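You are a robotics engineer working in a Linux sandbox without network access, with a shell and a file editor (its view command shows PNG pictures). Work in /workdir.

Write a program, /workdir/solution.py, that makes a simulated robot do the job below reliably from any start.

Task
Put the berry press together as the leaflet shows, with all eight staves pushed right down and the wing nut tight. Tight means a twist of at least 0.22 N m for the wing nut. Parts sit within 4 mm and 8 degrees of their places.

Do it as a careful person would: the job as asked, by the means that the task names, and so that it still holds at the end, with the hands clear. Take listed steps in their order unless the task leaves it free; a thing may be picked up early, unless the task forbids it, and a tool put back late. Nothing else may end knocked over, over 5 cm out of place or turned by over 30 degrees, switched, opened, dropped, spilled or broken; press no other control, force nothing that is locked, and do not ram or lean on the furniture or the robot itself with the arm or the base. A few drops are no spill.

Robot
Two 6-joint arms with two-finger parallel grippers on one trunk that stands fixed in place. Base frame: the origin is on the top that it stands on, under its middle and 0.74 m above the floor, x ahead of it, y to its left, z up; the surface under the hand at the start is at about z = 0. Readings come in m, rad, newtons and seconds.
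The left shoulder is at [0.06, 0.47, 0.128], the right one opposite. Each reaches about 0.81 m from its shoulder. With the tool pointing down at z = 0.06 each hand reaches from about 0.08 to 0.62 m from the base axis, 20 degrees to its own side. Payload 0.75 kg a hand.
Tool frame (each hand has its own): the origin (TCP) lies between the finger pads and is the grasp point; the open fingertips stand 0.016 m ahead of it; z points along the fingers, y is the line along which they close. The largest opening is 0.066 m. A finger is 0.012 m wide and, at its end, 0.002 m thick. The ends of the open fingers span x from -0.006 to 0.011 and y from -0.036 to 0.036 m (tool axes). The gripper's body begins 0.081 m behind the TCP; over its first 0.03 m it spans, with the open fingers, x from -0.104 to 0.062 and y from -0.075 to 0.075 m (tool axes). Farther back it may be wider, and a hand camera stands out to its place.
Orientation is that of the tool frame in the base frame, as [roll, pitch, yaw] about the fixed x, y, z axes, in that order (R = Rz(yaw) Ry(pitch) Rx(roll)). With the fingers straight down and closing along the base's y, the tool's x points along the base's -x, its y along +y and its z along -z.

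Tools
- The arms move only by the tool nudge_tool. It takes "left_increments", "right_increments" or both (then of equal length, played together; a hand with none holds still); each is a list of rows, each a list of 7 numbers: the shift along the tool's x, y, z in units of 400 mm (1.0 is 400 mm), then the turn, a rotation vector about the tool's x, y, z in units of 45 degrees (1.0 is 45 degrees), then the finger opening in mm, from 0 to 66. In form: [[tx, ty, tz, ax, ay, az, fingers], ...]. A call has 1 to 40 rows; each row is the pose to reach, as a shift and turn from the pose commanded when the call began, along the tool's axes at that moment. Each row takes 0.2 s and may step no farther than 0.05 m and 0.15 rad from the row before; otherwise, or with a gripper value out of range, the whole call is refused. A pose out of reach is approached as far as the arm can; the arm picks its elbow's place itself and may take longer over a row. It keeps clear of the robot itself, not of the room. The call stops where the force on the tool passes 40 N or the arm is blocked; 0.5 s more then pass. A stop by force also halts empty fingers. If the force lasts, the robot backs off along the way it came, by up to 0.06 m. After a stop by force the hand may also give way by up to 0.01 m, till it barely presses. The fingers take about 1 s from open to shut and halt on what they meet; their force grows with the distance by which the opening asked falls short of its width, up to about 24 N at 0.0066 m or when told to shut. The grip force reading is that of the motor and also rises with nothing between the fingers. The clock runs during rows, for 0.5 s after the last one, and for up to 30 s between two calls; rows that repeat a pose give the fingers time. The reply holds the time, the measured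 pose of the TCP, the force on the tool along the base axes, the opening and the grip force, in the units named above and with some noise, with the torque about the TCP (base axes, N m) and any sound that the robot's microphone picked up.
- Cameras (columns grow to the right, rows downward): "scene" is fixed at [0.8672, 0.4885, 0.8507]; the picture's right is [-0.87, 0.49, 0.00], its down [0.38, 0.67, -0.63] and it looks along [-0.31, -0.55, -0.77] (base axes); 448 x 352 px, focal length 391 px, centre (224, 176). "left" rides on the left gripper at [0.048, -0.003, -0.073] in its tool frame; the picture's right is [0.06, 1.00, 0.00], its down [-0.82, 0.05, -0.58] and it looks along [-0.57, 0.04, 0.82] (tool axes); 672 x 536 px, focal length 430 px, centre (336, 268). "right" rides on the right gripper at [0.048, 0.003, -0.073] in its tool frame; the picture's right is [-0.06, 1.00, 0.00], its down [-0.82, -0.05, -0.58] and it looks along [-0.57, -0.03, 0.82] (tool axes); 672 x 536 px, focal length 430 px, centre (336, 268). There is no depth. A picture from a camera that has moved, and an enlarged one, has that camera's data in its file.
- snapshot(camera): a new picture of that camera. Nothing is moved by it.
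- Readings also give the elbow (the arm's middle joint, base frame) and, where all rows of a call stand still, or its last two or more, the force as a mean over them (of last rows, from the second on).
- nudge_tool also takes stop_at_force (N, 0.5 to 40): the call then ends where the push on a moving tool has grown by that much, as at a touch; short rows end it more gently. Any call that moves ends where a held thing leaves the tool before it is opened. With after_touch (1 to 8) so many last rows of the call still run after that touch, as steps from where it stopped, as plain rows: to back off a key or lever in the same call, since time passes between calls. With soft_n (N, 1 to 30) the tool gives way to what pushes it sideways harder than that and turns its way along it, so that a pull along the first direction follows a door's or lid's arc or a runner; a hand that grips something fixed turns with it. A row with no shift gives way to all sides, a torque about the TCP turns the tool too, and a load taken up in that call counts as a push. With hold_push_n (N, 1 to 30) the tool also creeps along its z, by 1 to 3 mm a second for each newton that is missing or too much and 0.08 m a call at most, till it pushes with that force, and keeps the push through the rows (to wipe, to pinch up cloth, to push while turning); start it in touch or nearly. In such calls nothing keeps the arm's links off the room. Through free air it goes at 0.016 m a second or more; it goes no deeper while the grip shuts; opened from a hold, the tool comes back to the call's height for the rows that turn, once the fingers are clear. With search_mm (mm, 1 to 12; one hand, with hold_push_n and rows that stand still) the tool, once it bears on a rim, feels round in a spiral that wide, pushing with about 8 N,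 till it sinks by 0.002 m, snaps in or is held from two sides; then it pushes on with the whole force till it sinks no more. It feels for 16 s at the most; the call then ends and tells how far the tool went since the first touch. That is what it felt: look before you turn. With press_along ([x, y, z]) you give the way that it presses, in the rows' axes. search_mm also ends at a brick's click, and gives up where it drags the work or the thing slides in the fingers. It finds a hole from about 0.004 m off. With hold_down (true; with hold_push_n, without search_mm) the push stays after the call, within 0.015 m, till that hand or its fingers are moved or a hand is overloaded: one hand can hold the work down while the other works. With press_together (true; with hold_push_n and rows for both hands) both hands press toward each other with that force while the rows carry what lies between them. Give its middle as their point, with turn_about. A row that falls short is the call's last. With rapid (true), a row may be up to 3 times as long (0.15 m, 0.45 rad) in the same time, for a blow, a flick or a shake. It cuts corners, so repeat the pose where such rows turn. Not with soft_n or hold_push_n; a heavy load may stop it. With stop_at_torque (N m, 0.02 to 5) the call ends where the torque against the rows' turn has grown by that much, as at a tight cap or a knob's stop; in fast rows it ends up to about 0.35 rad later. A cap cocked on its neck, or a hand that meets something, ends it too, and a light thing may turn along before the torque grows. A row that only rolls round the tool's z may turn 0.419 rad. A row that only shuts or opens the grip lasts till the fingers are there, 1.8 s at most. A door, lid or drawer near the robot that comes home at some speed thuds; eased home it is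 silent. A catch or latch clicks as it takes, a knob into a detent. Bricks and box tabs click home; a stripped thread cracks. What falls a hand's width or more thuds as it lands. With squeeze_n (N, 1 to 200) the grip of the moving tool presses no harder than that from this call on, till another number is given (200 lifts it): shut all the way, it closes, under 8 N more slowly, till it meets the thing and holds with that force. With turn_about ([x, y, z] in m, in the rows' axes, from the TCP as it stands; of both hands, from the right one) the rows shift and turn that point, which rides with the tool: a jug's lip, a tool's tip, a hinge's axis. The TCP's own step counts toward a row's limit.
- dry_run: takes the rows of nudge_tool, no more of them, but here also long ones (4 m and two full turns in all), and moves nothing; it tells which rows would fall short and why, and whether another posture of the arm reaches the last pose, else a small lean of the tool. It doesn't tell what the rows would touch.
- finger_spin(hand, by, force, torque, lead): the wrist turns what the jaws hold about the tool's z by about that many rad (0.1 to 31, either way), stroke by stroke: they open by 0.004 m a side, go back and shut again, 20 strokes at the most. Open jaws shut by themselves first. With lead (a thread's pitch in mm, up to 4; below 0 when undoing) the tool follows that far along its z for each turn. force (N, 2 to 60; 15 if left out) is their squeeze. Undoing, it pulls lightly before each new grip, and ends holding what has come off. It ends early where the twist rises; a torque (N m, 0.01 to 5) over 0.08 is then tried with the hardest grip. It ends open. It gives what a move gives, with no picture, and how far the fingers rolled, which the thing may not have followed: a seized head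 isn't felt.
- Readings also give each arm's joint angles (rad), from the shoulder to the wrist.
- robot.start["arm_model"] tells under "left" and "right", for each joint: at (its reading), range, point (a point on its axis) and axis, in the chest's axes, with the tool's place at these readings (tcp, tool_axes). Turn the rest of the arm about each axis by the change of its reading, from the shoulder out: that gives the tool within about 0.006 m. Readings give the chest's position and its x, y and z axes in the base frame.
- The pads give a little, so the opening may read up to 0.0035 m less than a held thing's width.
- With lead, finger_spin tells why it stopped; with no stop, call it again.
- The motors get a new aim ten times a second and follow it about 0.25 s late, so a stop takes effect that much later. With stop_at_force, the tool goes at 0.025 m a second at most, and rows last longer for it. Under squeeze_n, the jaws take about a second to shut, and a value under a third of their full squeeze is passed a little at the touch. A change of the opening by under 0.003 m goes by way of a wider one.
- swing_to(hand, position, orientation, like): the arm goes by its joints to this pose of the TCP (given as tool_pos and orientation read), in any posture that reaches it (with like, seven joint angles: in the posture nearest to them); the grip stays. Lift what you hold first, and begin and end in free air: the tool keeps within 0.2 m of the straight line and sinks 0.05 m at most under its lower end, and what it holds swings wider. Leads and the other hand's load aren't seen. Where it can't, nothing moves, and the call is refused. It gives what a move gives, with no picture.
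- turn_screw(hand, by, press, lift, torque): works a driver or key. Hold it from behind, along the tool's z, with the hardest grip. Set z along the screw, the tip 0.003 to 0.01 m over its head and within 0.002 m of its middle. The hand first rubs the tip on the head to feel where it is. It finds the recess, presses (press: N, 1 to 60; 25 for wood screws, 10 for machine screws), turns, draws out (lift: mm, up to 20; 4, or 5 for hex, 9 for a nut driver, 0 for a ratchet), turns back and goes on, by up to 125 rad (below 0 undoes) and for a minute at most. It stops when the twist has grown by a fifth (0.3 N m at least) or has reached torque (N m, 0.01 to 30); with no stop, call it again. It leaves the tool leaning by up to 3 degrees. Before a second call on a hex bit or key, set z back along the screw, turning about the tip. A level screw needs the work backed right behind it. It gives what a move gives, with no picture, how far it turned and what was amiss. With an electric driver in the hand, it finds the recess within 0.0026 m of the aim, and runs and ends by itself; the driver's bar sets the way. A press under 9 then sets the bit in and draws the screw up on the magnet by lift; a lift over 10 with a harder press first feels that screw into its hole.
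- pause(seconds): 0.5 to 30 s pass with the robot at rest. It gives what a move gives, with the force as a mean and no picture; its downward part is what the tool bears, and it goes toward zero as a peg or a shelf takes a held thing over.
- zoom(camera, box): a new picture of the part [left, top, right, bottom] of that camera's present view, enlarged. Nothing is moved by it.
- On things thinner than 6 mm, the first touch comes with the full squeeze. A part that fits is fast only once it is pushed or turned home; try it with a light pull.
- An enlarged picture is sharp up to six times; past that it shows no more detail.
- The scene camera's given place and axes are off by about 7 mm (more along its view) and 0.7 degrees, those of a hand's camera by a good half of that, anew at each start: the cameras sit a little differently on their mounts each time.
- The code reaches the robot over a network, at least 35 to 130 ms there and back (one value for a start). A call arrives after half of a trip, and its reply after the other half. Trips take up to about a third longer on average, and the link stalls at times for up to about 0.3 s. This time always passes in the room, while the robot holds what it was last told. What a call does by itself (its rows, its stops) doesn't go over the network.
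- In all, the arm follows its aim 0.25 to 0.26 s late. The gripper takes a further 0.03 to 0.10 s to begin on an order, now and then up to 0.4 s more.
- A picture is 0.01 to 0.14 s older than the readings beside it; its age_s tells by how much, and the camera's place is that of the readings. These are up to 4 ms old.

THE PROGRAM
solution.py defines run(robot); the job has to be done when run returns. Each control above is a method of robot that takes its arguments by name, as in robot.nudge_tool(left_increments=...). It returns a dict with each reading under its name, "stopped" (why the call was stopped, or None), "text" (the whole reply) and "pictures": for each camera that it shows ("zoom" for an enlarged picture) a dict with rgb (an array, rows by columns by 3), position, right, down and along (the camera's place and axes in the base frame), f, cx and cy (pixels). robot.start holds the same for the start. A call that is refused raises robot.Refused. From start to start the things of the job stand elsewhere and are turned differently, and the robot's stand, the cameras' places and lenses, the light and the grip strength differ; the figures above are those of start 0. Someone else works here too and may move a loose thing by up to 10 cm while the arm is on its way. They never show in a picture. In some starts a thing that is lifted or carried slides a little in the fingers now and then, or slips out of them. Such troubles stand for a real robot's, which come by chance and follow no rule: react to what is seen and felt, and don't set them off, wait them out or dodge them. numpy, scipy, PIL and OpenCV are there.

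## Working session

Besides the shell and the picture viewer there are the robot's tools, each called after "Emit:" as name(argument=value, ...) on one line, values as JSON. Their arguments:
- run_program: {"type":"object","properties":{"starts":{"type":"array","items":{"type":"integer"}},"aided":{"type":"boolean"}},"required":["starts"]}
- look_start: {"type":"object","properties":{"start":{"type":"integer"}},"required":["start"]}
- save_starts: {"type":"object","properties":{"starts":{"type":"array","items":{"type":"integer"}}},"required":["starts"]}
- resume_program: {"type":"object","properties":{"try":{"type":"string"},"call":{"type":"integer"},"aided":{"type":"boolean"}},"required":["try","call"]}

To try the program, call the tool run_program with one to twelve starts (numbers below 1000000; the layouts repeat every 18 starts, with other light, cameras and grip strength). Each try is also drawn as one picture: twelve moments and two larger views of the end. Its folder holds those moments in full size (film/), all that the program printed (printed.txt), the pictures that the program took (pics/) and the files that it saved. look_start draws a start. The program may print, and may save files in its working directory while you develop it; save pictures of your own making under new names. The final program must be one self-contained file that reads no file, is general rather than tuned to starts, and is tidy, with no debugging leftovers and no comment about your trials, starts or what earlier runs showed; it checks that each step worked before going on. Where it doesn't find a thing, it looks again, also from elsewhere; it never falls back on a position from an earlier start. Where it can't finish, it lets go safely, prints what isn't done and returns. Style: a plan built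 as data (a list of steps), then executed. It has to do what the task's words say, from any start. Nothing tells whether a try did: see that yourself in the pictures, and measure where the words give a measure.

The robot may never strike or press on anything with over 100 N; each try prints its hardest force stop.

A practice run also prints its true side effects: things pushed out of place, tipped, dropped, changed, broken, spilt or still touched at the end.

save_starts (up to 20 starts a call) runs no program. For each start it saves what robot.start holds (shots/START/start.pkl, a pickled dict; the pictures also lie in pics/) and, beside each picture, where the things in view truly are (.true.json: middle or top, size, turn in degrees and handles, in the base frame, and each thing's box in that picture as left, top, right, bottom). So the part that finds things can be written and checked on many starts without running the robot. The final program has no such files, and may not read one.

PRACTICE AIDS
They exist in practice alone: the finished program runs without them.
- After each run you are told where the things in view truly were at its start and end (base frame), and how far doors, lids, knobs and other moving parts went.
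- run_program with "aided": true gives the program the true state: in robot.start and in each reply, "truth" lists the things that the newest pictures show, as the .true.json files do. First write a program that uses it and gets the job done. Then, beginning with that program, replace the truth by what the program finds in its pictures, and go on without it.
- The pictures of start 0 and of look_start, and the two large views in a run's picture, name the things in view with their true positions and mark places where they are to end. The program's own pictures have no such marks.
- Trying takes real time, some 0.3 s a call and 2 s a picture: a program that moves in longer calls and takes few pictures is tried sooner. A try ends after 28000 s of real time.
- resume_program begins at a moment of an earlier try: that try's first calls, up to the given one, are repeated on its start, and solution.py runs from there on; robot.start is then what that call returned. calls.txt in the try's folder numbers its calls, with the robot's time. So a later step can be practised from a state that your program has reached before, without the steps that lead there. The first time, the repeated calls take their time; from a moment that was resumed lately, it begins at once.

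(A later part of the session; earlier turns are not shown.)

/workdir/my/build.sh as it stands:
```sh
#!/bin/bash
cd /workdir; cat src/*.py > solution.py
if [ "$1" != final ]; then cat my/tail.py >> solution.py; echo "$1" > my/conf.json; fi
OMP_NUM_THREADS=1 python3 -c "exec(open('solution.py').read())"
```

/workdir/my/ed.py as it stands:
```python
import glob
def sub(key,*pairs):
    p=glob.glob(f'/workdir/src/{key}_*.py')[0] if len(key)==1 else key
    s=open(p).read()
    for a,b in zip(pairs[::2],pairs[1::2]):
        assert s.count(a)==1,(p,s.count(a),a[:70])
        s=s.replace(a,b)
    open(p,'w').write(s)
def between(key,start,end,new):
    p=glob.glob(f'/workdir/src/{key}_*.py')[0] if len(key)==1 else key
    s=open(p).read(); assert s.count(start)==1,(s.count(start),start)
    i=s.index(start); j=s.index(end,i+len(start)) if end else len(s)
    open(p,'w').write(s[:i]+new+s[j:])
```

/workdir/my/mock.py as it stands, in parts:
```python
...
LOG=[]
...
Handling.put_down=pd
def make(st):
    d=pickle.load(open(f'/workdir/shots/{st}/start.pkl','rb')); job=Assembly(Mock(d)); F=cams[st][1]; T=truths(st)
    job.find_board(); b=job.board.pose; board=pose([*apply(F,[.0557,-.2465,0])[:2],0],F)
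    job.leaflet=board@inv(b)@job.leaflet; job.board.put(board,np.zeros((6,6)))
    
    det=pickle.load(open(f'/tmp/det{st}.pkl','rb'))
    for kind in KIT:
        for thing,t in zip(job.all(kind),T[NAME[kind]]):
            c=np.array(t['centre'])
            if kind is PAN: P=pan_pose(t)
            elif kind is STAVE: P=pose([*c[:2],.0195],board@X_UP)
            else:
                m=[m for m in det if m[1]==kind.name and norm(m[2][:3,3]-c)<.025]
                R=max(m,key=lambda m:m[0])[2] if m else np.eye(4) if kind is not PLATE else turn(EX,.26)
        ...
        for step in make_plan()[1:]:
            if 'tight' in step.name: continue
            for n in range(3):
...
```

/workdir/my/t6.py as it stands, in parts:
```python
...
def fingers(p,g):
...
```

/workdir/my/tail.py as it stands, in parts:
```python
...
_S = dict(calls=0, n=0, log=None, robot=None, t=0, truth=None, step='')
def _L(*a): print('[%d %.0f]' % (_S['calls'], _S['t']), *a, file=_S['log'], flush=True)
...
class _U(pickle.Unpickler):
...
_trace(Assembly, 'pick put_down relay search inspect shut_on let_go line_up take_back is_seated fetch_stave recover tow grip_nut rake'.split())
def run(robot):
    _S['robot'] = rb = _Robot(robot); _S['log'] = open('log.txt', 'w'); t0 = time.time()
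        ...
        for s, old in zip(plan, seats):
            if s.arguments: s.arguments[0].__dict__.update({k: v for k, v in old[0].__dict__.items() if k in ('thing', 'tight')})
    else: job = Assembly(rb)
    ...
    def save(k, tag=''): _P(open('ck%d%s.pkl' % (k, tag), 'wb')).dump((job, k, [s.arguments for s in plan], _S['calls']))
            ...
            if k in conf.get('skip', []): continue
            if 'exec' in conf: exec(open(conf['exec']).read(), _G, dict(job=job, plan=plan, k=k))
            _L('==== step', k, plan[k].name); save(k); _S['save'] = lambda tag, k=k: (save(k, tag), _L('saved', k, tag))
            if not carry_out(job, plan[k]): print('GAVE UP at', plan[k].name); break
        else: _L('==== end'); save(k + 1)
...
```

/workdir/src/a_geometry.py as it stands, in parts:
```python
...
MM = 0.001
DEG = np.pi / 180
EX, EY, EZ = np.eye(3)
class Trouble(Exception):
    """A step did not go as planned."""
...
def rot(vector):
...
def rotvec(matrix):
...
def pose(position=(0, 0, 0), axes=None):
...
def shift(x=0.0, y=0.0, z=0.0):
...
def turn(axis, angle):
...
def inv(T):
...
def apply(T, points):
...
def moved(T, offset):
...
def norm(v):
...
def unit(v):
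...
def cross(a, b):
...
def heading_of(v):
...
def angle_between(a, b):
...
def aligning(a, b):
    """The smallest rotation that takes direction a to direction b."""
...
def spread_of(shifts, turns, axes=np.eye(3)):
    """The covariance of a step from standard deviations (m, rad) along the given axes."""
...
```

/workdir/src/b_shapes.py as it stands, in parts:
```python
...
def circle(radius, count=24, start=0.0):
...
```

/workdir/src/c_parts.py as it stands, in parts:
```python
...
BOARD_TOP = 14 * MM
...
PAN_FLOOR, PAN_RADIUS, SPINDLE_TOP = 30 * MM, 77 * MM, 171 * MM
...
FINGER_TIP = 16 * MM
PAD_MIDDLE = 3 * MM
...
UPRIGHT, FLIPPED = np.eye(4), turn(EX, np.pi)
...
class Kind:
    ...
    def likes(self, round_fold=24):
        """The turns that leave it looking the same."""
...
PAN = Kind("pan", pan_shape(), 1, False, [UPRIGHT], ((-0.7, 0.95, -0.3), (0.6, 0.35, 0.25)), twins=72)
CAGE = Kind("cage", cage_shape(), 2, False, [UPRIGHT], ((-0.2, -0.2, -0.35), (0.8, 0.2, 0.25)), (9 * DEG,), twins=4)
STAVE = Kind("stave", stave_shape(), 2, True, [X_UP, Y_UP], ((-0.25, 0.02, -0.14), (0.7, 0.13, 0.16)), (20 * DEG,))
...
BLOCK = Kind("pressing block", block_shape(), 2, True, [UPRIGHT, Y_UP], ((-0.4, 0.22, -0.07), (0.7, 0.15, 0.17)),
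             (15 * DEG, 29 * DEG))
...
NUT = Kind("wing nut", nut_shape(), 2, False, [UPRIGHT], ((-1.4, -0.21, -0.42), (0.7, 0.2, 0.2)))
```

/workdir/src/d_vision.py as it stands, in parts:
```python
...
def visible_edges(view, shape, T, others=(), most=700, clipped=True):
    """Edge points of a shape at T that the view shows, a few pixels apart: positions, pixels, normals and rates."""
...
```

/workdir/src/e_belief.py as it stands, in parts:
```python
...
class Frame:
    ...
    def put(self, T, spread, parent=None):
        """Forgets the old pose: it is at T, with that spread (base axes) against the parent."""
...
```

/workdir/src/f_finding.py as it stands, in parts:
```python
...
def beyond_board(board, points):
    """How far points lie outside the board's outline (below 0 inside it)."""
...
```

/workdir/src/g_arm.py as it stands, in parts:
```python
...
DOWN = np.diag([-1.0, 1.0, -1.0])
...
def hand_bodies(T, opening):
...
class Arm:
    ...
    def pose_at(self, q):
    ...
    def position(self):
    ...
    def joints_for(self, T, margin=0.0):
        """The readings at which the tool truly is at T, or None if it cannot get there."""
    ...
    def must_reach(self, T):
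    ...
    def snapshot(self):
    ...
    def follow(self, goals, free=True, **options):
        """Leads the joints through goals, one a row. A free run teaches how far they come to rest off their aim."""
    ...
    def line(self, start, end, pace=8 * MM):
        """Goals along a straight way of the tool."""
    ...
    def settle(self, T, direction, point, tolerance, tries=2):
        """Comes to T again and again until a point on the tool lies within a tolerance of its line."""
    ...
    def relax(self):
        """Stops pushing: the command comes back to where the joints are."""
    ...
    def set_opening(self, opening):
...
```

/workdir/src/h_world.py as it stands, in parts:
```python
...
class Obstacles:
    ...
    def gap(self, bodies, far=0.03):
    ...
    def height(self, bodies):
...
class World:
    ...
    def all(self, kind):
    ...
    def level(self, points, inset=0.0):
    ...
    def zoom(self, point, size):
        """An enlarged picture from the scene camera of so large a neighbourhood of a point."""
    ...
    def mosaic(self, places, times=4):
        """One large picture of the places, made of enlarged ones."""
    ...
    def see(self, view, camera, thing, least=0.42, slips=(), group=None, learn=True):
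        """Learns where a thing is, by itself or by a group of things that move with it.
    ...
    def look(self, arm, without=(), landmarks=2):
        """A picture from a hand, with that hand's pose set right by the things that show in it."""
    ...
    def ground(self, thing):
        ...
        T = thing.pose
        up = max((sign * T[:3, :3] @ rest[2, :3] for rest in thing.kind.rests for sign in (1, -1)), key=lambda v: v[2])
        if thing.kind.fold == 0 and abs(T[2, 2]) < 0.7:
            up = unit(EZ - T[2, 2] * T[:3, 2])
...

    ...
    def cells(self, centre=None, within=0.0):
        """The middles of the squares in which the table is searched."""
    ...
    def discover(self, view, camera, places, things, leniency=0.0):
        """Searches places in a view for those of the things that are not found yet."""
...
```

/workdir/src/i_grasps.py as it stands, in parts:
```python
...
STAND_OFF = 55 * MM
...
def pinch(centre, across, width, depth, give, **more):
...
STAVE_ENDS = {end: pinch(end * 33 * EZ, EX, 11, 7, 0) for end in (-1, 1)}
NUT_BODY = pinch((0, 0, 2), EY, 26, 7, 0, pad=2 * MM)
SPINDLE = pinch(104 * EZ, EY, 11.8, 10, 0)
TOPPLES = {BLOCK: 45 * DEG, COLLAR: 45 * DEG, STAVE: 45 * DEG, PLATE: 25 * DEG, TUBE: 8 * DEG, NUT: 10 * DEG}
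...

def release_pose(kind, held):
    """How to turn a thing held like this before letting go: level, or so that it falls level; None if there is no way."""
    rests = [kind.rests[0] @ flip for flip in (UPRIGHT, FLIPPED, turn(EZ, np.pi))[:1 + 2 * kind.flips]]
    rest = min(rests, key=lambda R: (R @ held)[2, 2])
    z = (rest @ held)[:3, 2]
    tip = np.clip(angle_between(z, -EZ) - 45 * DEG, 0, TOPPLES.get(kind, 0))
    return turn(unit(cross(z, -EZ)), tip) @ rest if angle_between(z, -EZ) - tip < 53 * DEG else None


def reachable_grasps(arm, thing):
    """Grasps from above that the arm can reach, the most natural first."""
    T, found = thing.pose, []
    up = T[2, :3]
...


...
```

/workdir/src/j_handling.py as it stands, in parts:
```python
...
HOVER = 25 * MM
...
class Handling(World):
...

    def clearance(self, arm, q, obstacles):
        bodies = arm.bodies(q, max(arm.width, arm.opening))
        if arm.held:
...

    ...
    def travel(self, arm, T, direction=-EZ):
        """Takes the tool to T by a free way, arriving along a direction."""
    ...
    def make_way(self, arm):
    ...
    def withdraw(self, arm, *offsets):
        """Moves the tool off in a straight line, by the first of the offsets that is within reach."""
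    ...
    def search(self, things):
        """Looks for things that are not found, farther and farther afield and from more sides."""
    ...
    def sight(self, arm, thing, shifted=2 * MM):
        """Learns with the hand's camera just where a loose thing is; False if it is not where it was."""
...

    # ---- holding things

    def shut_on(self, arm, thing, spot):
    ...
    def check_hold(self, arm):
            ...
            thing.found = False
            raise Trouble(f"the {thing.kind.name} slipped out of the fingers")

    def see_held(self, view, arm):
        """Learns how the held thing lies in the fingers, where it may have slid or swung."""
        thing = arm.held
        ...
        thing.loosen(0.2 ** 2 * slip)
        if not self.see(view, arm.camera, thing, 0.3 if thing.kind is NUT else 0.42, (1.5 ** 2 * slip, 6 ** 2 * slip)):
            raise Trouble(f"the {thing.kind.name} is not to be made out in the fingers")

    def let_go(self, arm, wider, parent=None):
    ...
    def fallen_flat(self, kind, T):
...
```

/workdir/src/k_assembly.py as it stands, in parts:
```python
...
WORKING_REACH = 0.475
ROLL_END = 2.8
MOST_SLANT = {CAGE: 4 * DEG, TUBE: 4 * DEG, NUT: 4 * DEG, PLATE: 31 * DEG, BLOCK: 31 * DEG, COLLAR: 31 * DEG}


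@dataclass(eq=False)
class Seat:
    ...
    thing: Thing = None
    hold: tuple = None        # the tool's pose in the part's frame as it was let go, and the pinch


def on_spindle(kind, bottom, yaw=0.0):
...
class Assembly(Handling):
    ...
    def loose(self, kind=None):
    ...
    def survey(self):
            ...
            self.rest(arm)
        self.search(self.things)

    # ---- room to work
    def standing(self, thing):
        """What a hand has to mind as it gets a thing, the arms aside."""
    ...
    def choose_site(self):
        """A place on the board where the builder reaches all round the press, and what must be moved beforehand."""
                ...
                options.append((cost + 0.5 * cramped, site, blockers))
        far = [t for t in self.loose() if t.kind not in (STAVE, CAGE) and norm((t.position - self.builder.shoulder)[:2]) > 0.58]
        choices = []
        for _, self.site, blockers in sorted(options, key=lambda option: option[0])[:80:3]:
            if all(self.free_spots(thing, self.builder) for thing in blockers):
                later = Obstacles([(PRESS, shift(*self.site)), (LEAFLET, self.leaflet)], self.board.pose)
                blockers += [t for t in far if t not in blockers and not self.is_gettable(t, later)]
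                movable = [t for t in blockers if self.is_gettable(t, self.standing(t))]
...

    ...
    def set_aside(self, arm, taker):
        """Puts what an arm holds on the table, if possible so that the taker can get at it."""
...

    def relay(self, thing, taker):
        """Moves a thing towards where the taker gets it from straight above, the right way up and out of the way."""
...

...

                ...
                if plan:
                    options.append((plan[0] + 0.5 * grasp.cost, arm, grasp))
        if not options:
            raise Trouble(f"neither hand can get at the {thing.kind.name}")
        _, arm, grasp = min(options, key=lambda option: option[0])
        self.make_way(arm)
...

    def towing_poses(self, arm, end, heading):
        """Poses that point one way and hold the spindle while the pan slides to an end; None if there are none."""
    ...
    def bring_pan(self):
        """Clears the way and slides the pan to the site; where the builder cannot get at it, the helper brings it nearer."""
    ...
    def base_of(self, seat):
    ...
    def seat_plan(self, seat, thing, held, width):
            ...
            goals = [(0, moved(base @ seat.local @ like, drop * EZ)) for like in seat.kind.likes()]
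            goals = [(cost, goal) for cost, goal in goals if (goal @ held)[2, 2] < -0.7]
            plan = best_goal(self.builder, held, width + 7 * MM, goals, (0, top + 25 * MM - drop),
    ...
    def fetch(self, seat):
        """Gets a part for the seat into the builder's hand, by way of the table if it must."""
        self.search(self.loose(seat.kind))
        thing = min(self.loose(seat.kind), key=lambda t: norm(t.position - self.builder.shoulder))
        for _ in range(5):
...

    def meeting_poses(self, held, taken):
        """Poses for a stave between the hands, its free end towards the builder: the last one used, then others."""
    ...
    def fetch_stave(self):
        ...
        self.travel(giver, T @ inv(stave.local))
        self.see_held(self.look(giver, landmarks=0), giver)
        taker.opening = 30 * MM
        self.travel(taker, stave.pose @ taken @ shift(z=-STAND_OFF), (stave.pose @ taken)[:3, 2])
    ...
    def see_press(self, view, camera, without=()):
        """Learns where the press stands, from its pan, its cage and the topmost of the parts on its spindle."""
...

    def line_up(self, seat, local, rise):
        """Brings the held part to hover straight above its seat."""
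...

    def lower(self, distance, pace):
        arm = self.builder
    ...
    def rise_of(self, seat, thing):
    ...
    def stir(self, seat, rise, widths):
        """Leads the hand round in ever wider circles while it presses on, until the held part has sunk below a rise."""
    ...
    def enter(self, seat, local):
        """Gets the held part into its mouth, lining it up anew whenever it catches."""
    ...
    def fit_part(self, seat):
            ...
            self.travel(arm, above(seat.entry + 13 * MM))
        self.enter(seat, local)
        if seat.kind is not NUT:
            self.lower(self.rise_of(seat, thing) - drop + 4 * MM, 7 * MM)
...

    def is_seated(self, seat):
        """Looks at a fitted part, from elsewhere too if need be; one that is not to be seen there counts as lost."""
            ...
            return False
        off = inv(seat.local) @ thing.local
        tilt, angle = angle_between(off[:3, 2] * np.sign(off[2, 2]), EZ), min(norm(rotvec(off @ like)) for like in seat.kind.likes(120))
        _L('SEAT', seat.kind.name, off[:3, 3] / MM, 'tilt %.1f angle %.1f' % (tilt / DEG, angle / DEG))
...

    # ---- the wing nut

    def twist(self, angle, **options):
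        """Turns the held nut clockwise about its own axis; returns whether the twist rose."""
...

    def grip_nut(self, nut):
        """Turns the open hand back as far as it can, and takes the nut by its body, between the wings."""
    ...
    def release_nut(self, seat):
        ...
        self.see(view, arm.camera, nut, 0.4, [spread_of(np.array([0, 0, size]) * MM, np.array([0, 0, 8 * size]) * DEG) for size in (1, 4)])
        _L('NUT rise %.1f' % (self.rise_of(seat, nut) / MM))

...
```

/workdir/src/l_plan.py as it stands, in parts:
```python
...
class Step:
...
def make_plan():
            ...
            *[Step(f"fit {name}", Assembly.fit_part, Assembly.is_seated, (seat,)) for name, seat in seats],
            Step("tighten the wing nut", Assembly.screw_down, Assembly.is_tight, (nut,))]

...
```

```bash
cd /workdir/my; head -20 ../src/a_geometry.py; cp -r ../src /tmp/src_v16; cat > e20.py <<'EOF'
from ed import *
# ---- release poses in any rest
between('i','def release_pose(kind, held):','def reachable_grasps','''def release_pose(kind, held):
    """How to turn a thing held like this before letting go: level, or so that it falls level; None if there is no way."""
    for way in kind.rests:
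        rest = min((way @ like for like in kind.likes(24 if way[2, 2] < 0.5 else 1)), key=lambda R: R[2] @ held[:, 2])
        z = (rest @ held)[:3, 2]
        tip = np.clip(angle_between(z, -EZ) - 45 * DEG, 0, TOPPLES.get(kind, 0))
        if angle_between(z, -EZ) - tip < 53 * DEG:
            return turn(unit(cross(z, -EZ)), tip) @ rest
    return None


''')
sub('i','NUT_BODY = pinch((0, 0, 2), EY, 26, 7, 0, pad=2 * MM)','NUT_BODY = pinch((0, 0, 3.5), EY, 26, 7, 0, pad=2 * MM)')
sub('j','''key=lambda v: v[2])
        flat = aligning(up, EZ) @ T[:3, :3]''','''key=lambda v: v[2])
        flat = aligning(up if up[2] > 0.5 else EZ - up[2] * up, EZ) @ T[:3, :3]''',
'''        if not self.see(view, arm.camera, thing, 0.3 if thing.kind is NUT else 0.42, (1.5 ** 2 * slip, 6 ** 2 * slip)):
            raise Trouble(f"the {thing.kind.name} is not to be made out in the fingers")
''','''        return self.see(view, arm.camera, thing, 0.3 if thing.kind is NUT else 0.42, (1.5 ** 2 * slip, 6 ** 2 * slip))
''',
'"""Learns how the held thing lies in the fingers, where it may have slid or swung."""','"""Learns how the held thing lies in the fingers, where it may have slid or swung; False if it is not made out."""',
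'''    # ---- holding things
''','''    def take_stock(self):
        """Looks whether the loose things still lie where they did, and finds anew those that plainly do not."""
        things = [t for t in self.things if t.found and t.parent is None and t.kind is not PAN]
        view = self.mosaic([t.position for t in things]) if things else None
        for thing in things:
            match = self.match(view, self.scene, thing, [thing.body], self.bodies([thing]), spread_of(1.5 * MM, 2 * DEG))
            if match.count > 50 and match.score < 0.3:
                thing.found = False
                self.discover(self.zoom(thing.position, 0.3), self.scene, self.cells(thing.position, 0.11), [thing])

    # ---- holding things
''')
# ---- assembly
sub('k','''        far = [t for t in self.loose() if t.kind not in (STAVE, CAGE) and norm((t.position - self.builder.shoulder)[:2]) > 0.58]
        choices = []
''','''        choices, late = [], [t for t in self.loose() if t.kind not in (STAVE, CAGE)]
''',
'blockers += [t for t in far if t not in blockers','blockers += [t for t in late if t not in blockers',
'''                    options.append((plan[0] + 0.5 * grasp.cost, arm, grasp))
        if not options:
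            raise Trouble(f"neither hand can get at the {thing.kind.name}")
''','''                    on_its_side = abs(plan[1][2, :3] @ thing.kind.rests[0][2, :3]) < 0.5
                    options.append((plan[0] + 0.5 * grasp.cost + 3 * on_its_side, arm, grasp))
        if not options:
            return self.rake(thing)
''',
'''    def towing_poses(self, arm, end, heading):''','''    def raking_plans(self, arm, thing):
        """Strokes [(cost, pose of the tool, offset)] that draw a thing nearer, with the shut fingertips on top of it."""
        obstacles, outward = self.standing(thing), heading_of(thing.position - arm.shoulder)
        skin = apply(thing.pose, thing.shape.skin)
        top = np.r_[thing.position[:2], skin[np.linalg.norm((skin - thing.position)[:, :2], axis=1) < 7 * MM, 2].max()]
        for swing, length in itertools.product(np.array([0, 25, -25, 50, -50, 75, -75]) * DEG, (0.07, 0.04)):
            stroke = rot(EZ * (outward + swing)) @ (-length * EX)
            if (self.level(top + stroke) > skin[:, 2].min() + 0.9 * BOARD_TOP and skin[:, 2].max() < 0.03 - BOARD_TOP + 2 * MM
                    or any(obstacles.gap([(thing.shape, moved(thing.pose, k * stroke))]) < 3 * MM for k in (0.5, 1))):
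                continue
            for pitch, heading in itertools.product(np.arange(10, 71, 5) * DEG, outward + np.array([0, 20, -20, 40, -40]) * DEG):
                T = shift(*top) @ turn(EZ, heading) @ turn(EY, -pitch) @ pose(axes=DOWN) @ shift(-PAD_MIDDLE, 0, -FINGER_TIP)
                joints = [arm.joints_for(moved(T, offset), 0.03) for offset in (0 * EZ, HOVER * EZ, stroke, -PRESSING * EZ)]
                if all(q is not None for q in joints) and min(self.clearance(arm, q, obstacles, 0) for q in joints[:3]) > 4 * MM:
                    yield pitch + 0.5 * abs(swing) - 10 * length, T, stroke
                    break

    def rake(self, thing):
        """Draws a thing that no hand can take hold of towards one of the arms."""
        options = [(*plan, arm) for arm in self.arms for plan in self.raking_plans(arm, thing)]
        if not options:
            raise Trouble(f"neither hand can get at the {thing.kind.name}")
        _, T, stroke, arm = min(options, key=lambda option: option[0])
        start = thing.position
        self.make_way(arm)
        arm.opening = 30 * MM
        self.travel(arm, T @ shift(z=-STAND_OFF), T[:3, 2])
        if not self.sight(arm, thing):
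            raise Trouble(f"the {thing.kind.name} is not where it was")
        arm.set_opening(0)
        T = moved(T, thing.position - start)
        self.travel(arm, moved(T, 0.6 * HOVER * EZ))
        ends = [moved(T, offset) for offset in (0.6 * HOVER * EZ, -PRESSING * EZ, stroke - PRESSING * EZ, stroke + HOVER * EZ)]
        arm.follow([q for a, b in itertools.pairwise(ends) for q in arm.line(a, b, 4 * MM)], free=False)
        self.withdraw(arm, -STAND_OFF * T[:3, 2])
        thing.put(self.fallen_flat(thing.kind, moved(thing.pose, stroke)), spread_of(np.array([6, 6, 1]) * MM, 5 * DEG))
        arm.set_opening(30 * MM)
        self.sight(arm, thing)

    def towing_poses(self, arm, end, heading):''',
'ROLL_END = 2.8\n','ROLL_END = 2.8\nPRESSING = 14 * MM            # how far the command leads into a thing for the fingertips to bear on it\nTIGHT = 0.33                  # N m as read, which includes the wrist\'s friction\n',
'''        self.search(self.things)
        for thing in self.choose_site():''','''        self.empty_hands(self.arms)
        self.search(self.things)
        for thing in self.choose_site():''',
'''    def relay(self, thing, taker):''','''    def empty_hands(self, arms):
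        for arm in arms:
            if arm.held:
                self.set_aside(arm, self.builder)

    def relay(self, thing, taker):''',
'''        self.search(self.loose(seat.kind))
        thing = min''','''        self.empty_hands([self.helper])
        self.search(self.loose(seat.kind))
        thing = min''',
'''if (goal @ held)[2, 2] < -0.7]''','''if (goal @ held)[2, 2] < (-0.985 if seat.kind is NUT else -0.7)]''',
'''        self.see_held(self.look(giver, landmarks=0), giver)
''','''        self.make_out(self.look(giver, landmarks=0), giver)
''',
'''    def meeting_poses(self, held, taken):''','''    def make_out(self, view, arm):
        """Learns how the held thing lies in the fingers; if that is not to be seen, the thing goes back on the table."""
        thing = arm.held
        if not self.see_held(view, arm) and not self.see_held(arm.snapshot(), arm):
            self.set_aside(arm, self.helper if thing.kind is STAVE else self.builder)
            raise Trouble(f"the {thing.kind.name} was not to be made out in the fingers")

    def meeting_poses(self, held, taken):''')
between('k','    def line_up(self, seat, local, rise):','    def lower(self','''    def peer(self, arm):
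        """Looks at the press from the side on which the held part hides the least of it, and comes back."""
        here, obstacles, view = arm.pose_at(arm.goal), self.obstacles(arm, arm.held), arm.snapshot()
        marks = [t.body for t in (self.pan, self.cage) if t.fitted or t is self.pan]

        def shown(T):
            view.camera = T @ arm.camera.local
            hand = hand_bodies(T, arm.width) + [(arm.held.shape, T @ arm.held.local)]
            return sum(len(visible_edges(view, *mark, hand + marks)[0]) for mark in marks)

        sides = [moved(here, np.r_[offset, 20 * MM]) for offset in circle(75 * MM, 8)]
        sides = [T for T in sides if arm.joints_for(T, 0.05) is not None and self.clearance(arm, arm.must_reach(T), obstacles) > 10 * MM]
        if not sides:
            return False
        self.travel(arm, max(sides, key=shown))
        if not self.see_press(arm.snapshot(), arm.camera):
            return False
        self.travel(arm, here)
        return True

    def line_up(self, seat, local, rise):
        """Brings the held part to hover straight above its seat."""
        arm, thing, base = self.builder, self.builder.held, self.base_of(seat)
        for _ in range(3):
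            view = arm.snapshot()
            self.make_out(view, arm)
            if not self.see_press(view, arm.camera) and not self.peer(arm):
                self.pan.found = False
                raise Trouble("the press is not where it was")
            T = moved(base.pose @ local @ inv(thing.local), rise * EZ)
            foot = apply(inv(arm.pose), thing.position - EZ * thing.kind.height(UPRIGHT))
            miss = arm.miss(T, foot, EZ)
            arm.settle(T, -EZ, foot, 0.8 * MM)
            if miss < 4 * MM:
                return

''')
sub('j','''    def clearance(self, arm, q, obstacles):
        bodies = arm.bodies(q, max(arm.width, arm.opening))''','''    def clearance(self, arm, q, obstacles, opening=None):
        bodies = arm.bodies(q, max(arm.width, arm.opening) if opening is None else opening)''')
EOF
python3 e20.py; sed -n '/^def aligning/,/^def spread_of/p' ../src/a_geometry.py; cat t4.py | head -40
```

```text
import itertools
from collections.abc import Callable
from dataclasses import dataclass, replace
from types import SimpleNamespace

import cv2
import numpy as np
from scipy.spatial import ConvexHull, KDTree
from scipy.spatial.transform import Rotation

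cv2.setNumThreads(1)

MM = 0.001
DEG = np.pi / 180
EX, EY, EZ = np.eye(3)


class Trouble(Exception):
    """A step did not go as planned."""

def aligning(a, b):
    """The smallest rotation that takes direction a to direction b."""
    return rot(unit(cross(a, b)) * angle_between(a, b))


def spread_of(shifts, turns, axes=np.eye(3)):
from mock import *
import collections
def diag(job,t):
    print(t.kind.name,t.position.round(3),'tilt',angle_between(t.pose[:3,2],EZ)//DEG)
    spots=job.free_spots(t,job.builder); print(' spots',len(spots),[(round(c,2),p[:2].round(2).tolist()) for c,p in spots[:3]])
    for a in job.arms:
        R=reachable_grasps(a,t); ok=[g for g in R if release_pose(t.kind,g.held) is not None]
        F=list(free_grasps(a,t,job.standing(t),lambda g:release_pose(t.kind,g.held) is not None))
        print(' ',a.name,'r %.3f'%norm((t.position-a.shoulder)[:2]),len(R),len(ok),len(F),sorted({(round(angle_between((t.pose@g.tool)[:3,2],-EZ)/DEG),round(slant(t.kind,g.held)/DEG)) for g in F})[:6], [job.table_plan(a,t,g.held,g.pinch.width,spots) is not None for g in F[:3]])
        if not F:
            for g in ok[:60:12]:
                T=t.pose@g.tool; ob=job.standing(t); lift=max(0,TIP_HEIGHT-ob.height(hand_bodies(T,g.opening)+hand_bodies(T,g.pinch.width))); T=moved(T,lift*EZ); q=a.joints_for(T)
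                print('     t%.0f lift %.1f'%(angle_between(T[:3,2],-EZ)/DEG,lift*1e3),q is not None and [round(1e3*ob.gap([b])) for b in a.bodies(q,g.opening)], q is not None and round(1e3*min(s.distance(at,apply(t.pose,t.shape.skin)) for s,at in a.bodies(q,g.opening)[:3]),1))
_r=Assembly.relay
def r(job,t,taker):
    try: return _r(job,t,taker)
    except Trouble as e: print(e); diag(job,t); raise
Assembly.relay=r
for st in map(int,sys.argv[1:]):
    job=make(st); print('==',st)
    for a in job.arms: job.rest(a)
    try:
        for s in make_plan()[1:2]+make_plan()[1:3]+make_plan()[11:16]: s.do(job,*s.arguments)
        print(job.site,LOG)
    except Trouble: pass
    LOG.clear()
```

```bash
cd /workdir/my; cat > e21.py <<'EOF'
from ed import *
sub('j','else EZ - up[2] * up, EZ)','else unit(EZ - up[2] * up), EZ)')
sub('k','''            if (self.level(top + stroke) > skin[:, 2].min() + 0.9 * BOARD_TOP and skin[:, 2].max() < 0.03 - BOARD_TOP + 2 * MM
                    or any(obstacles.gap([(thing.shape, moved(thing.pose, k * stroke))]) < 3 * MM for k in (0.5, 1))):
''','''            climbs = self.level(skin + stroke).max() > self.level(skin).max()
            if climbs or any(obstacles.gap([(thing.shape, moved(thing.pose, k * stroke))]) < 3 * MM for k in (0.5, 1)):
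''',
'''    hold: tuple = None        # the tool's pose in the part's frame as it was let go, and the pinch
''','''    hold: tuple = None        # the tool's pose in the part's frame as it was let go, and the pinch
    twist: float = 0.0        # the most that the part has borne there
''')
between('k','        self.enter(seat, local)\n','    def is_seated(self, seat):','''        seat.hold = inv(thing.local), arm.hold
        try:
            self.enter(seat, local)
            if seat.kind is not NUT:
                self.lower(self.rise_of(seat, thing) - drop + 4 * MM, 7 * MM)
                self.stir(seat, drop + 2.5 * MM, (3, 5))
            self.check_hold(arm)
            seat.hold = inv(thing.local), arm.hold
            self.let_go(arm, 7 * MM if seat.kind is not NUT else 14 * MM, base)
        except Slip as slip:
            print(f"{slip} above its seat")
        seat.thing, thing.fitted, thing.found = thing, True, True
        if seat.kind is not NUT:
            thing.put(base.pose @ local, spread_of(np.array([1.2, 1.2, 1]) * MM, np.array([1.5, 1.5, 3]) * DEG), base)
        self.withdraw(arm, EZ * max(0.045, SPINDLE_TOP + 0.045 - arm.position[2] if seat.kind is not STAVE else 0))

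    def find_press(self):
        """Finds the pan anew, with all that is in it, if it was not where it should be."""
        if self.pan.found:
            return
        parts = [t for t in self.things if t.fitted]
        self.empty_hands(self.arms)
        try:
            for part in parts:
                part.found = False
            self.search([self.pan])
        finally:
            for part in parts:
                part.found = True
        if not parts and norm((self.pan.position - self.site)[:2]) > 30 * MM:
            self.bring_pan()

    def misfit(self, seat):
        """How far a fitted part is beside and above its place, and how far it is tilted and turned in all."""
        off = inv(seat.local) @ seat.thing.local
        turned = min(norm(rotvec(off @ like)) for like in seat.kind.likes(120))
        return norm(off[:2, 3]), off[2, 3], angle_between(off[:3, 2] * np.sign(off[2, 2]), EZ), turned

''')
between('k','        off = inv(seat.local) @ thing.local\n','    # ---- the wing nut','''        beside, above, tilt, turned = self.misfit(seat)
        if seat.kind is NUT:
            return beside < 3 * MM and above < seat.entry and tilt < 5 * DEG
        return beside < 3.6 * MM and above < 2.5 * MM and turned < 6.5 * DEG and (seat.kind is not CAGE or tilt < 2 * DEG)

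''')
between('k','    def twist(self, angle, **options):','    def grip_nut(self, nut):','''    def twist(self, angle, pace=0.125, **options):
        """Turns the held nut clockwise about its own axis; returns whether the twist rose."""
        arm = self.builder
        start = arm.pose_at(arm.goal)
        axis = apply(start, arm.held.local[:3, 3])
        angles = np.linspace(0, angle, 2 + int(abs(angle) / pace))[1:]
        goals = [arm.must_reach(shift(*axis) @ turn(EZ, -a) @ shift(*-axis) @ start) for a in angles]
        return arm.follow(goals + goals[-1:], free=False, **options)["stopped"]

    def roll_left(self):
        return ROLL_END + self.builder.side * self.builder.goal[5]

    def start_thread(self, seat):
        """Turns the nut that rests on the spindle's end, and tries with a light pull whether it has taken."""
        arm = self.builder
        self.twist(self.roll_left(), stop_at_torque=0.25)
        height = arm.position[2]
        self.lower(arm.pose_at(arm.goal)[2, 3] - height - 12 * MM, 4 * MM)
        taken = arm.position[2] - height < 4 * MM
        if taken:
            arm.relax()
        return taken

''')
between('k',"        _L('NUT rise",None,'''
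    def snug(self, seat):
        """Adds to the twist by small steps until it is ample, or the wrist turns on without it."""
        arm = self.builder
        start = arm.q[5]
        for _ in range(12):
            self.twist(0.022)
            seat.twist = max(seat.twist, arm.wrench[5])
            if seat.twist > 1.2 * TIGHT or abs(arm.q[5] - start) > 0.15:
                break
        arm.relax()

    def screw_down(self, seat):
        """Runs the nut down stroke by stroke, slowly as it nears the collar, and tightens it."""
        arm, nut = self.builder, seat.thing
        for _ in range(20):
            if arm.held:
                self.release_nut(seat)
            if self.is_tight(seat):
                return
            near = self.rise_of(seat, nut) < 2.8 * MM
            self.grip_nut(nut)
            self.lower(2 * MM, 2 * MM)
            if self.twist(self.roll_left(), 0.05 if near else 0.125, stop_at_torque=0.2) and self.rise_of(seat, nut) < 4 * MM:
                self.snug(seat)
        raise Trouble("it does not come tight")

    def is_tight(self, seat):
        return seat.twist > TIGHT and self.rise_of(seat, seat.thing) < 3 * MM

    # ---- troubles, and the end

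    def recover(self):
        """Notes what has left the fingers and what no longer lies where it did."""
        for arm in self.arms:
            with suppress(Trouble):
                self.check_hold(arm)
        self.take_stock()

    def stand_back(self):
        """Lets go of whatever is still in the fingers, where it is safe, and folds both arms away."""
        for arm in self.arms:
            if arm.held and arm.held.fitted:
                self.let_go(arm, 14 * MM, self.pan)
                self.withdraw(arm, 45 * MM * EZ)
        self.empty_hands(self.arms)
        for arm in (self.builder, self.helper):
            self.rest(arm)

    def hands_are_clear(self):
        return all(not arm.held and self.clearance(arm, arm.q, self.obstacles(arm)) > 5 * MM for arm in self.arms)
''')
sub('a','from dataclasses import','from contextlib import suppress\nfrom dataclasses import','''    """A step did not go as planned."""
''','''    """A step did not go as planned."""


class Slip(Trouble):
    """A thing has left the fingers."""
''')
sub('j','raise Trouble(f"the {thing.kind.name} slipped','raise Slip(f"the {thing.kind.name} slipped')
between('l','            Step("tighten the wing nut"',None,'''            Step("tighten the wing nut", Assembly.screw_down, Assembly.is_tight, (nut,)),
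            Step("take the hands away", Assembly.stand_back, Assembly.hands_are_clear)]


def carry_out(job, step, tries=8):
    for _ in range(tries):
        try:
            step.do(job, *step.arguments)
            if step.worked(job, *step.arguments):
                return True
            print(f"{step.name}: not right yet")
        except (Trouble, ValueError) as trouble:
            print(f"{step.name}: {trouble}")
            job.recover()
    return False


def run(robot):
    job, plan = Assembly(robot), make_plan()
    for number, step in enumerate(plan):
        if not carry_out(job, step):
            carry_out(job, plan[-1], 2)
            print("Not done:", "; ".join(left.name for left in plan[number:-1]) or step.name)
            return
    print("The press is together and the wing nut is tight.")
''')
sub('tail.py',"def run(robot):",'''def _after(name, say):
    f = getattr(Assembly, name)
    def g(s, *a, **k):
        r = f(s, *a, **k); _L(*say(s, r, *a)); return r
    setattr(Assembly, name, g)
_after('misfit', lambda s, r, seat: ('SEAT', seat.kind.name, 'beside %.1f above %.1f tilt %.1f turned %.1f' % (r[0] / MM, r[1] / MM, r[2] / DEG, r[3] / DEG)))
_after('twist', lambda s, r, a, *x: ('TWIST %.2f' % a, 'q5 %.3f lag %.3f' % (s.builder.q[5], s.builder.command[5] - s.builder.q[5]), s.builder.wrench, 'z %.1f' % (s.builder.position[2] / MM)))
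_after('start_thread', lambda s, r, seat: ('THREAD', r, 'rise %.1f' % (s.rise_of(seat, s.builder.held) / MM)))
_after('release_nut', lambda s, r, seat: ('NUT rise %.1f twist %.2f' % (s.rise_of(seat, seat.thing) / MM, seat.twist),))
_after('peer', lambda s, r, a: ('PEERED', r))
def run(robot):''',"if k in ('thing', 'tight')","if k in ('thing', 'twist', 'hold')",
"print('GAVE UP at', plan[k].name); break","print('GAVE UP at', plan[k].name); save(k, 'x'); carry_out(job, plan[-1], 2); break",
"            if 'exec' in conf","            _S['step'] = k\n            if 'exec' in conf")
sub('mock.py',"if 'tight' in step.name: continue","if 'tight' in step.name or 'hands' in step.name: continue",
"def make(st):","_rk=Assembly.rake\ndef rk(w,t):\n    p=t.position; _rk(w,t); LOG.append('RAKE %s %s'%(t.kind.name,(t.position-p).round(2)))\nAssembly.rake=rk\ndef make(st):")
EOF
python3 e21.py; ./build.sh '{}'; grep -n "_L(" ../src/*.py; export OMP_NUM_THREADS=1; (python3 mock.py 6 0 10 > /tmp/m1.txt 2>&1 &) ; timeout 500 python3 mock.py 16 12 9; sleep 20; cat /tmp/m1.txt
```

```text
16 79s 250 calls 2489 rows SITE [ 0.48 -0.32] R:cage(t9 s0) R:tube(t0 s90) ->0.49,-0.53 R:tube(t38 s52) ->0.46,-0.56 R:tube(t0 s0) R:plate(t0 s15) R:block(t0 s0) R:block(t8 s7) L:collar(t22 s23) ->0.39,-0.09 R:collar(t0 s0) L:nut(t30 s30) ->0.40,-0.11 R:nut(t0 s0) OK
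12 98s 255 calls 2479 rows R:cage(t0 s0) ->0.61,-0.54 R:block(t0 s0) ->0.58,-0.36 SITE [ 0.46 -0.27] R:cage(t0 s0) R:tube(t1 s0) R:plate(t4 s8) R:block(t0 s0) R:block(t23 s23) R:collar(t34 s34) ->0.60,-0.42 R:collar(t0 s0) L:nut(t30 s30) ->0.39,-0.09 R:nut(t22 s23) ->0.60,-0.42 R:nut(t0 s0) OK
9 77s 237 calls 2233 rows SITE [ 0.47 -0.24] R:cage(t8 s0) R:tube(t15 s15) ->0.58,-0.40 R:tube(t0 s0) R:plate(t30 s30) R:block(t0 s0) R:block(t52 s52) ->0.47,-0.43 R:block(t0 s0) R:collar(t23 s23) L:nut(t15 s15) ->0.39,-0.04 R:nut(t0 s0) OK
```

```bash
sleep 60; cat /tmp/m1.txt; pgrep -fa mock
```

```text
6 290s 200 calls 1993 rows R:cage(t0 s0) ->0.61,-0.54 towed to [ 0.47 -0.21  0.01] SITE [ 0.43 -0.32] R:cage(t0 s0) R:tube(t0 s0) R:plate(t4 s8) R:block(t15 s15) [neither hand can get at the pressing block] [neither hand can get at the pressing block] FAIL fit the upper block: neither hand can get at the pressing block ['fit_part', 'fetch', 'relay', 'rk', 'rake']
```

```bash
cd /workdir/my; cat lay.py | head -30; cat > t5.py <<'EOF'
from mock import *
job=make(6)
for a in job.arms: job.rest(a)
job.helper,job.builder=job.arms
t=max(job.all(BLOCK),key=lambda t:norm(t.position-job.builder.shoulder))
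print(t.pose.round(2),[norm((t.position-a.shoulder)[:2]) for a in job.arms], beyond_board(job.board.pose,t.position))
for a in job.arms:
    print(a.name,[(round(c,2),s.round(2)) for c,T,s in job.raking_plans(a,t)])
    ob=job.standing(t); out=heading_of(t.position-a.shoulder); top=t.position+8*MM*EZ
    for h in (0,-20,20):
      for pitch in np.arange(30,81,5)*DEG:
        T = shift(*top) @ turn(EZ, out+h*DEG) @ turn(EY, -pitch) @ pose(axes=DOWN) @ shift(-PAD_MIDDLE, 0, -FINGER_TIP)
        q=a.joints_for(T,.03)
        if q is not None: print(h,round(pitch/DEG),q.round(2),[round(1e3*ob.gap([b])) for b in a.bodies(q,0)],round(ob.height(a.bodies(q,0))*1e3))
EOF
OMP_NUM_THREADS=1 python3 t5.py
```

```text
from mock import *
def draw(job,txt='',S=520,extra=()):
    im=np.full((int(S*.95),int(S*1.3),3),255,np.uint8)
    def px(p): p=np.asarray(p); return np.c_[(.65-p[...,1].ravel())*S,(.85-p[...,0].ravel())*S].astype(np.int32)
    def hull(pts,col,th=1): cv2.polylines(im,[cv2.convexHull(px(pts))],True,col,th,cv2.LINE_AA)
    hull(apply(job.board.pose,BOARD.corners),(120,170,200)); hull(apply(job.leaflet,LEAFLET.corners),(150,150,150))
    C={PAN:(0,0,220),CAGE:(90,90,90),STAVE:(40,110,160),TUBE:(200,120,0),PLATE:(0,160,0),BLOCK:(20,50,110),COLLAR:(0,190,230),NUT:(0,0,0)}
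    for t in job.things: hull(apply(t.pose,t.shape.corners),C[t.kind],1+(t.kind is not STAVE))
    for a in job.arms:
        c=tuple(px(a.shoulder)[0].tolist()); cv2.circle(im,c,8,(200,0,200),-1)
        for r in (.475,.572,.75): cv2.circle(im,c,int(r*S),(235,200,235),1)
    if job.site is not None: cv2.circle(im,tuple(px(job.site)[0].tolist()),int(.077*S),(0,0,255),1)
    for s,T in extra: hull(apply(T,s.corners),(255,0,255))
    cv2.putText(im,txt,(5,20),0,.7,(0,0,0),2); return im
if __name__=='__main__':
    mont([draw(make(int(s)),s) for s in sys.argv[1:]],'/workdir/my/a.png',3)
[[ 0.44 -0.9   0.    0.66]
 [ 0.9   0.44 -0.   -0.04]
 [-0.    0.    1.    0.02]
 [ 0.    0.    0.    1.  ]] [0.7872998158262201, 0.7443393043498375] -0.021199999999999802
left []
right []
0 45 [ 0.62  1.1   0.55 -0.    0.7   0.  ] [7, 0, -5, -37, 20] 12
0 50 [ 0.62  1.02  0.75 -0.    0.49  0.  ] [5, -3, -11, -40, 20] 12
0 55 [ 0.62  0.98  0.89 -0.    0.31  0.  ] [1, -5, -13, -39, 21] 11
-20 50 [ 0.72  1.11  0.58 -0.53  0.7   0.72] [-4, -4, -22, -38, 2] 12
-20 55 [ 0.73  1.06  0.74 -0.74  0.56  0.93] [-8, -5, -22, -41, 7] 11
-20 60 [ 0.73  1.03  0.85 -1.01  0.47  1.2 ] [-9, -5, -22, -39, 10] 8
-20 65 [ 0.74  1.02  0.93 -1.34  0.43  1.53] [-9, -8, -22, -39, 15] -1
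-20 70 [ 0.75  1.02  0.99 -1.67  0.44  1.86] [-10, -11, -20, -40, 1] -10
-20 75 [ 0.75  1.04  1.02 -1.94  0.5   2.12] [-11, -11, -19, -41, -13] -19
-20 80 [ 0.76  1.06  1.04 -2.14  0.57  2.31] [-11, -11, -34, -40, -18] -27
20 50 [ 0.53  1.11  0.58  0.53  0.7  -0.72] [30, -1, 7, -33, 30] 12
20 55 [ 0.52  1.06  0.74  0.74  0.56 -0.93] [30, -2, 2, -29, 30] 11
20 60 [ 0.51  1.03  0.85  1.01  0.47 -1.2 ] [30, -2, -6, -27, 30] 8
20 65 [ 0.51  1.02  0.93  1.34  0.43 -1.53] [30, -2, -12, -25, 18] -1
20 70 [ 0.5   1.02  0.99  1.67  0.44 -1.86] [30, -2, -18, -25, 0] -10
20 75 [ 0.5   1.04  1.02  1.94  0.5  -2.12] [30, -2, -18, -25, -17] -19
20 80 [ 0.49  1.06  1.04  2.14  0.57 -2.31] [30, -2, -18, -24, -33] -27
```

Emit:
look_start(start=6)

```text
t: 0.0
left_tool_pos: [0.323, 0.1425, 0.2507]
left_orientation: [3.129, -0.009, 3.136]
left_contact_force: [0.6, -0.1, -0.1]
left_wrist_torque: [-0.01, -0.01, 0.02]
left_gripper_width: 0.0661
left_finger_force: 0.1
left_joint angles: [0.895, 0.23, 0.0, 1.196, 0.0, 1.731, 0.888]
left_elbow: [0.1406, 0.3698, 0.4078]
right_tool_pos: [0.273, -0.0945, 0.293]
right_orientation: [-3.129, -0.009, -3.136]
right_contact_force: [0.1, 1.6, 0.3]
right_wrist_torque: [-0.02, 0.01, -0.04]
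right_gripper_width: 0.0659
right_finger_force: 0.1
right_joint angles: [1.054, 0.323, 0.0, 0.911, 0.002, 1.923, 1.049]
right_elbow: [0.1361, -0.3385, 0.3913]
chest position: [-0.0, -0.0002, 0.128]
chest axes: [[1.0, -0.0002, 0.0], [0.0002, 1.0, 0.0], [0.0, 0.0, 1.0]]
pictures: runs/017_start6/pics/000_scene.png, runs/017_start6/pics/000_right.png, runs/017_start6/pics/000_left.png
```

View /workdir/runs/017_start6/pics/000_scene.png

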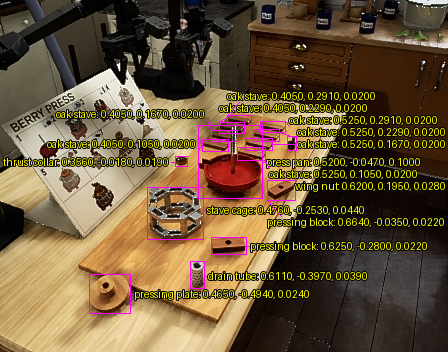

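```bash
cd /workdir/my; OMP_NUM_THREADS=1 python3 lay.py 6 0 10; cat /tmp/m1.txt
```

```text
6 290s 200 calls 1993 rows R:cage(t0 s0) ->0.61,-0.54 towed to [ 0.47 -0.21  0.01] SITE [ 0.43 -0.32] R:cage(t0 s0) R:tube(t0 s0) R:plate(t4 s8) R:block(t15 s15) [neither hand can get at the pressing block] [neither hand can get at the pressing block] FAIL fit the upper block: neither hand can get at the pressing block ['fit_part', 'fetch', 'relay', 'rk', 'rake']
0 73s 241 calls 2387 rows SITE [ 0.48 -0.24] R:cage(t11 s0) R:tube(t40 s52) ->0.39,-0.42 R:tube(t0 s0) R:plate(t1 s15) R:block(t0 s0) R:block(t7 s7) L:collar(t49 s82) ->0.39,-0.08 R:collar(t0 s0) L:nut(t22 s23) ->0.40,-0.05 R:nut(t0 s0) OK
10 118s 236 calls 2275 rows R:cage(t0 s0) ->0.48,-0.54 SITE [ 0.43 -0.26] R:cage(t0 s0) R:tube(t0 s0) R:plate(t0 s0) R:block(t15 s0) R:block(t8 s8) R:collar(t30 s30) L:nut(t15 s15) ->0.35,-0.08 R:nut(t30 s30) ->0.58,-0.37 R:nut(t0 s0) OK
```

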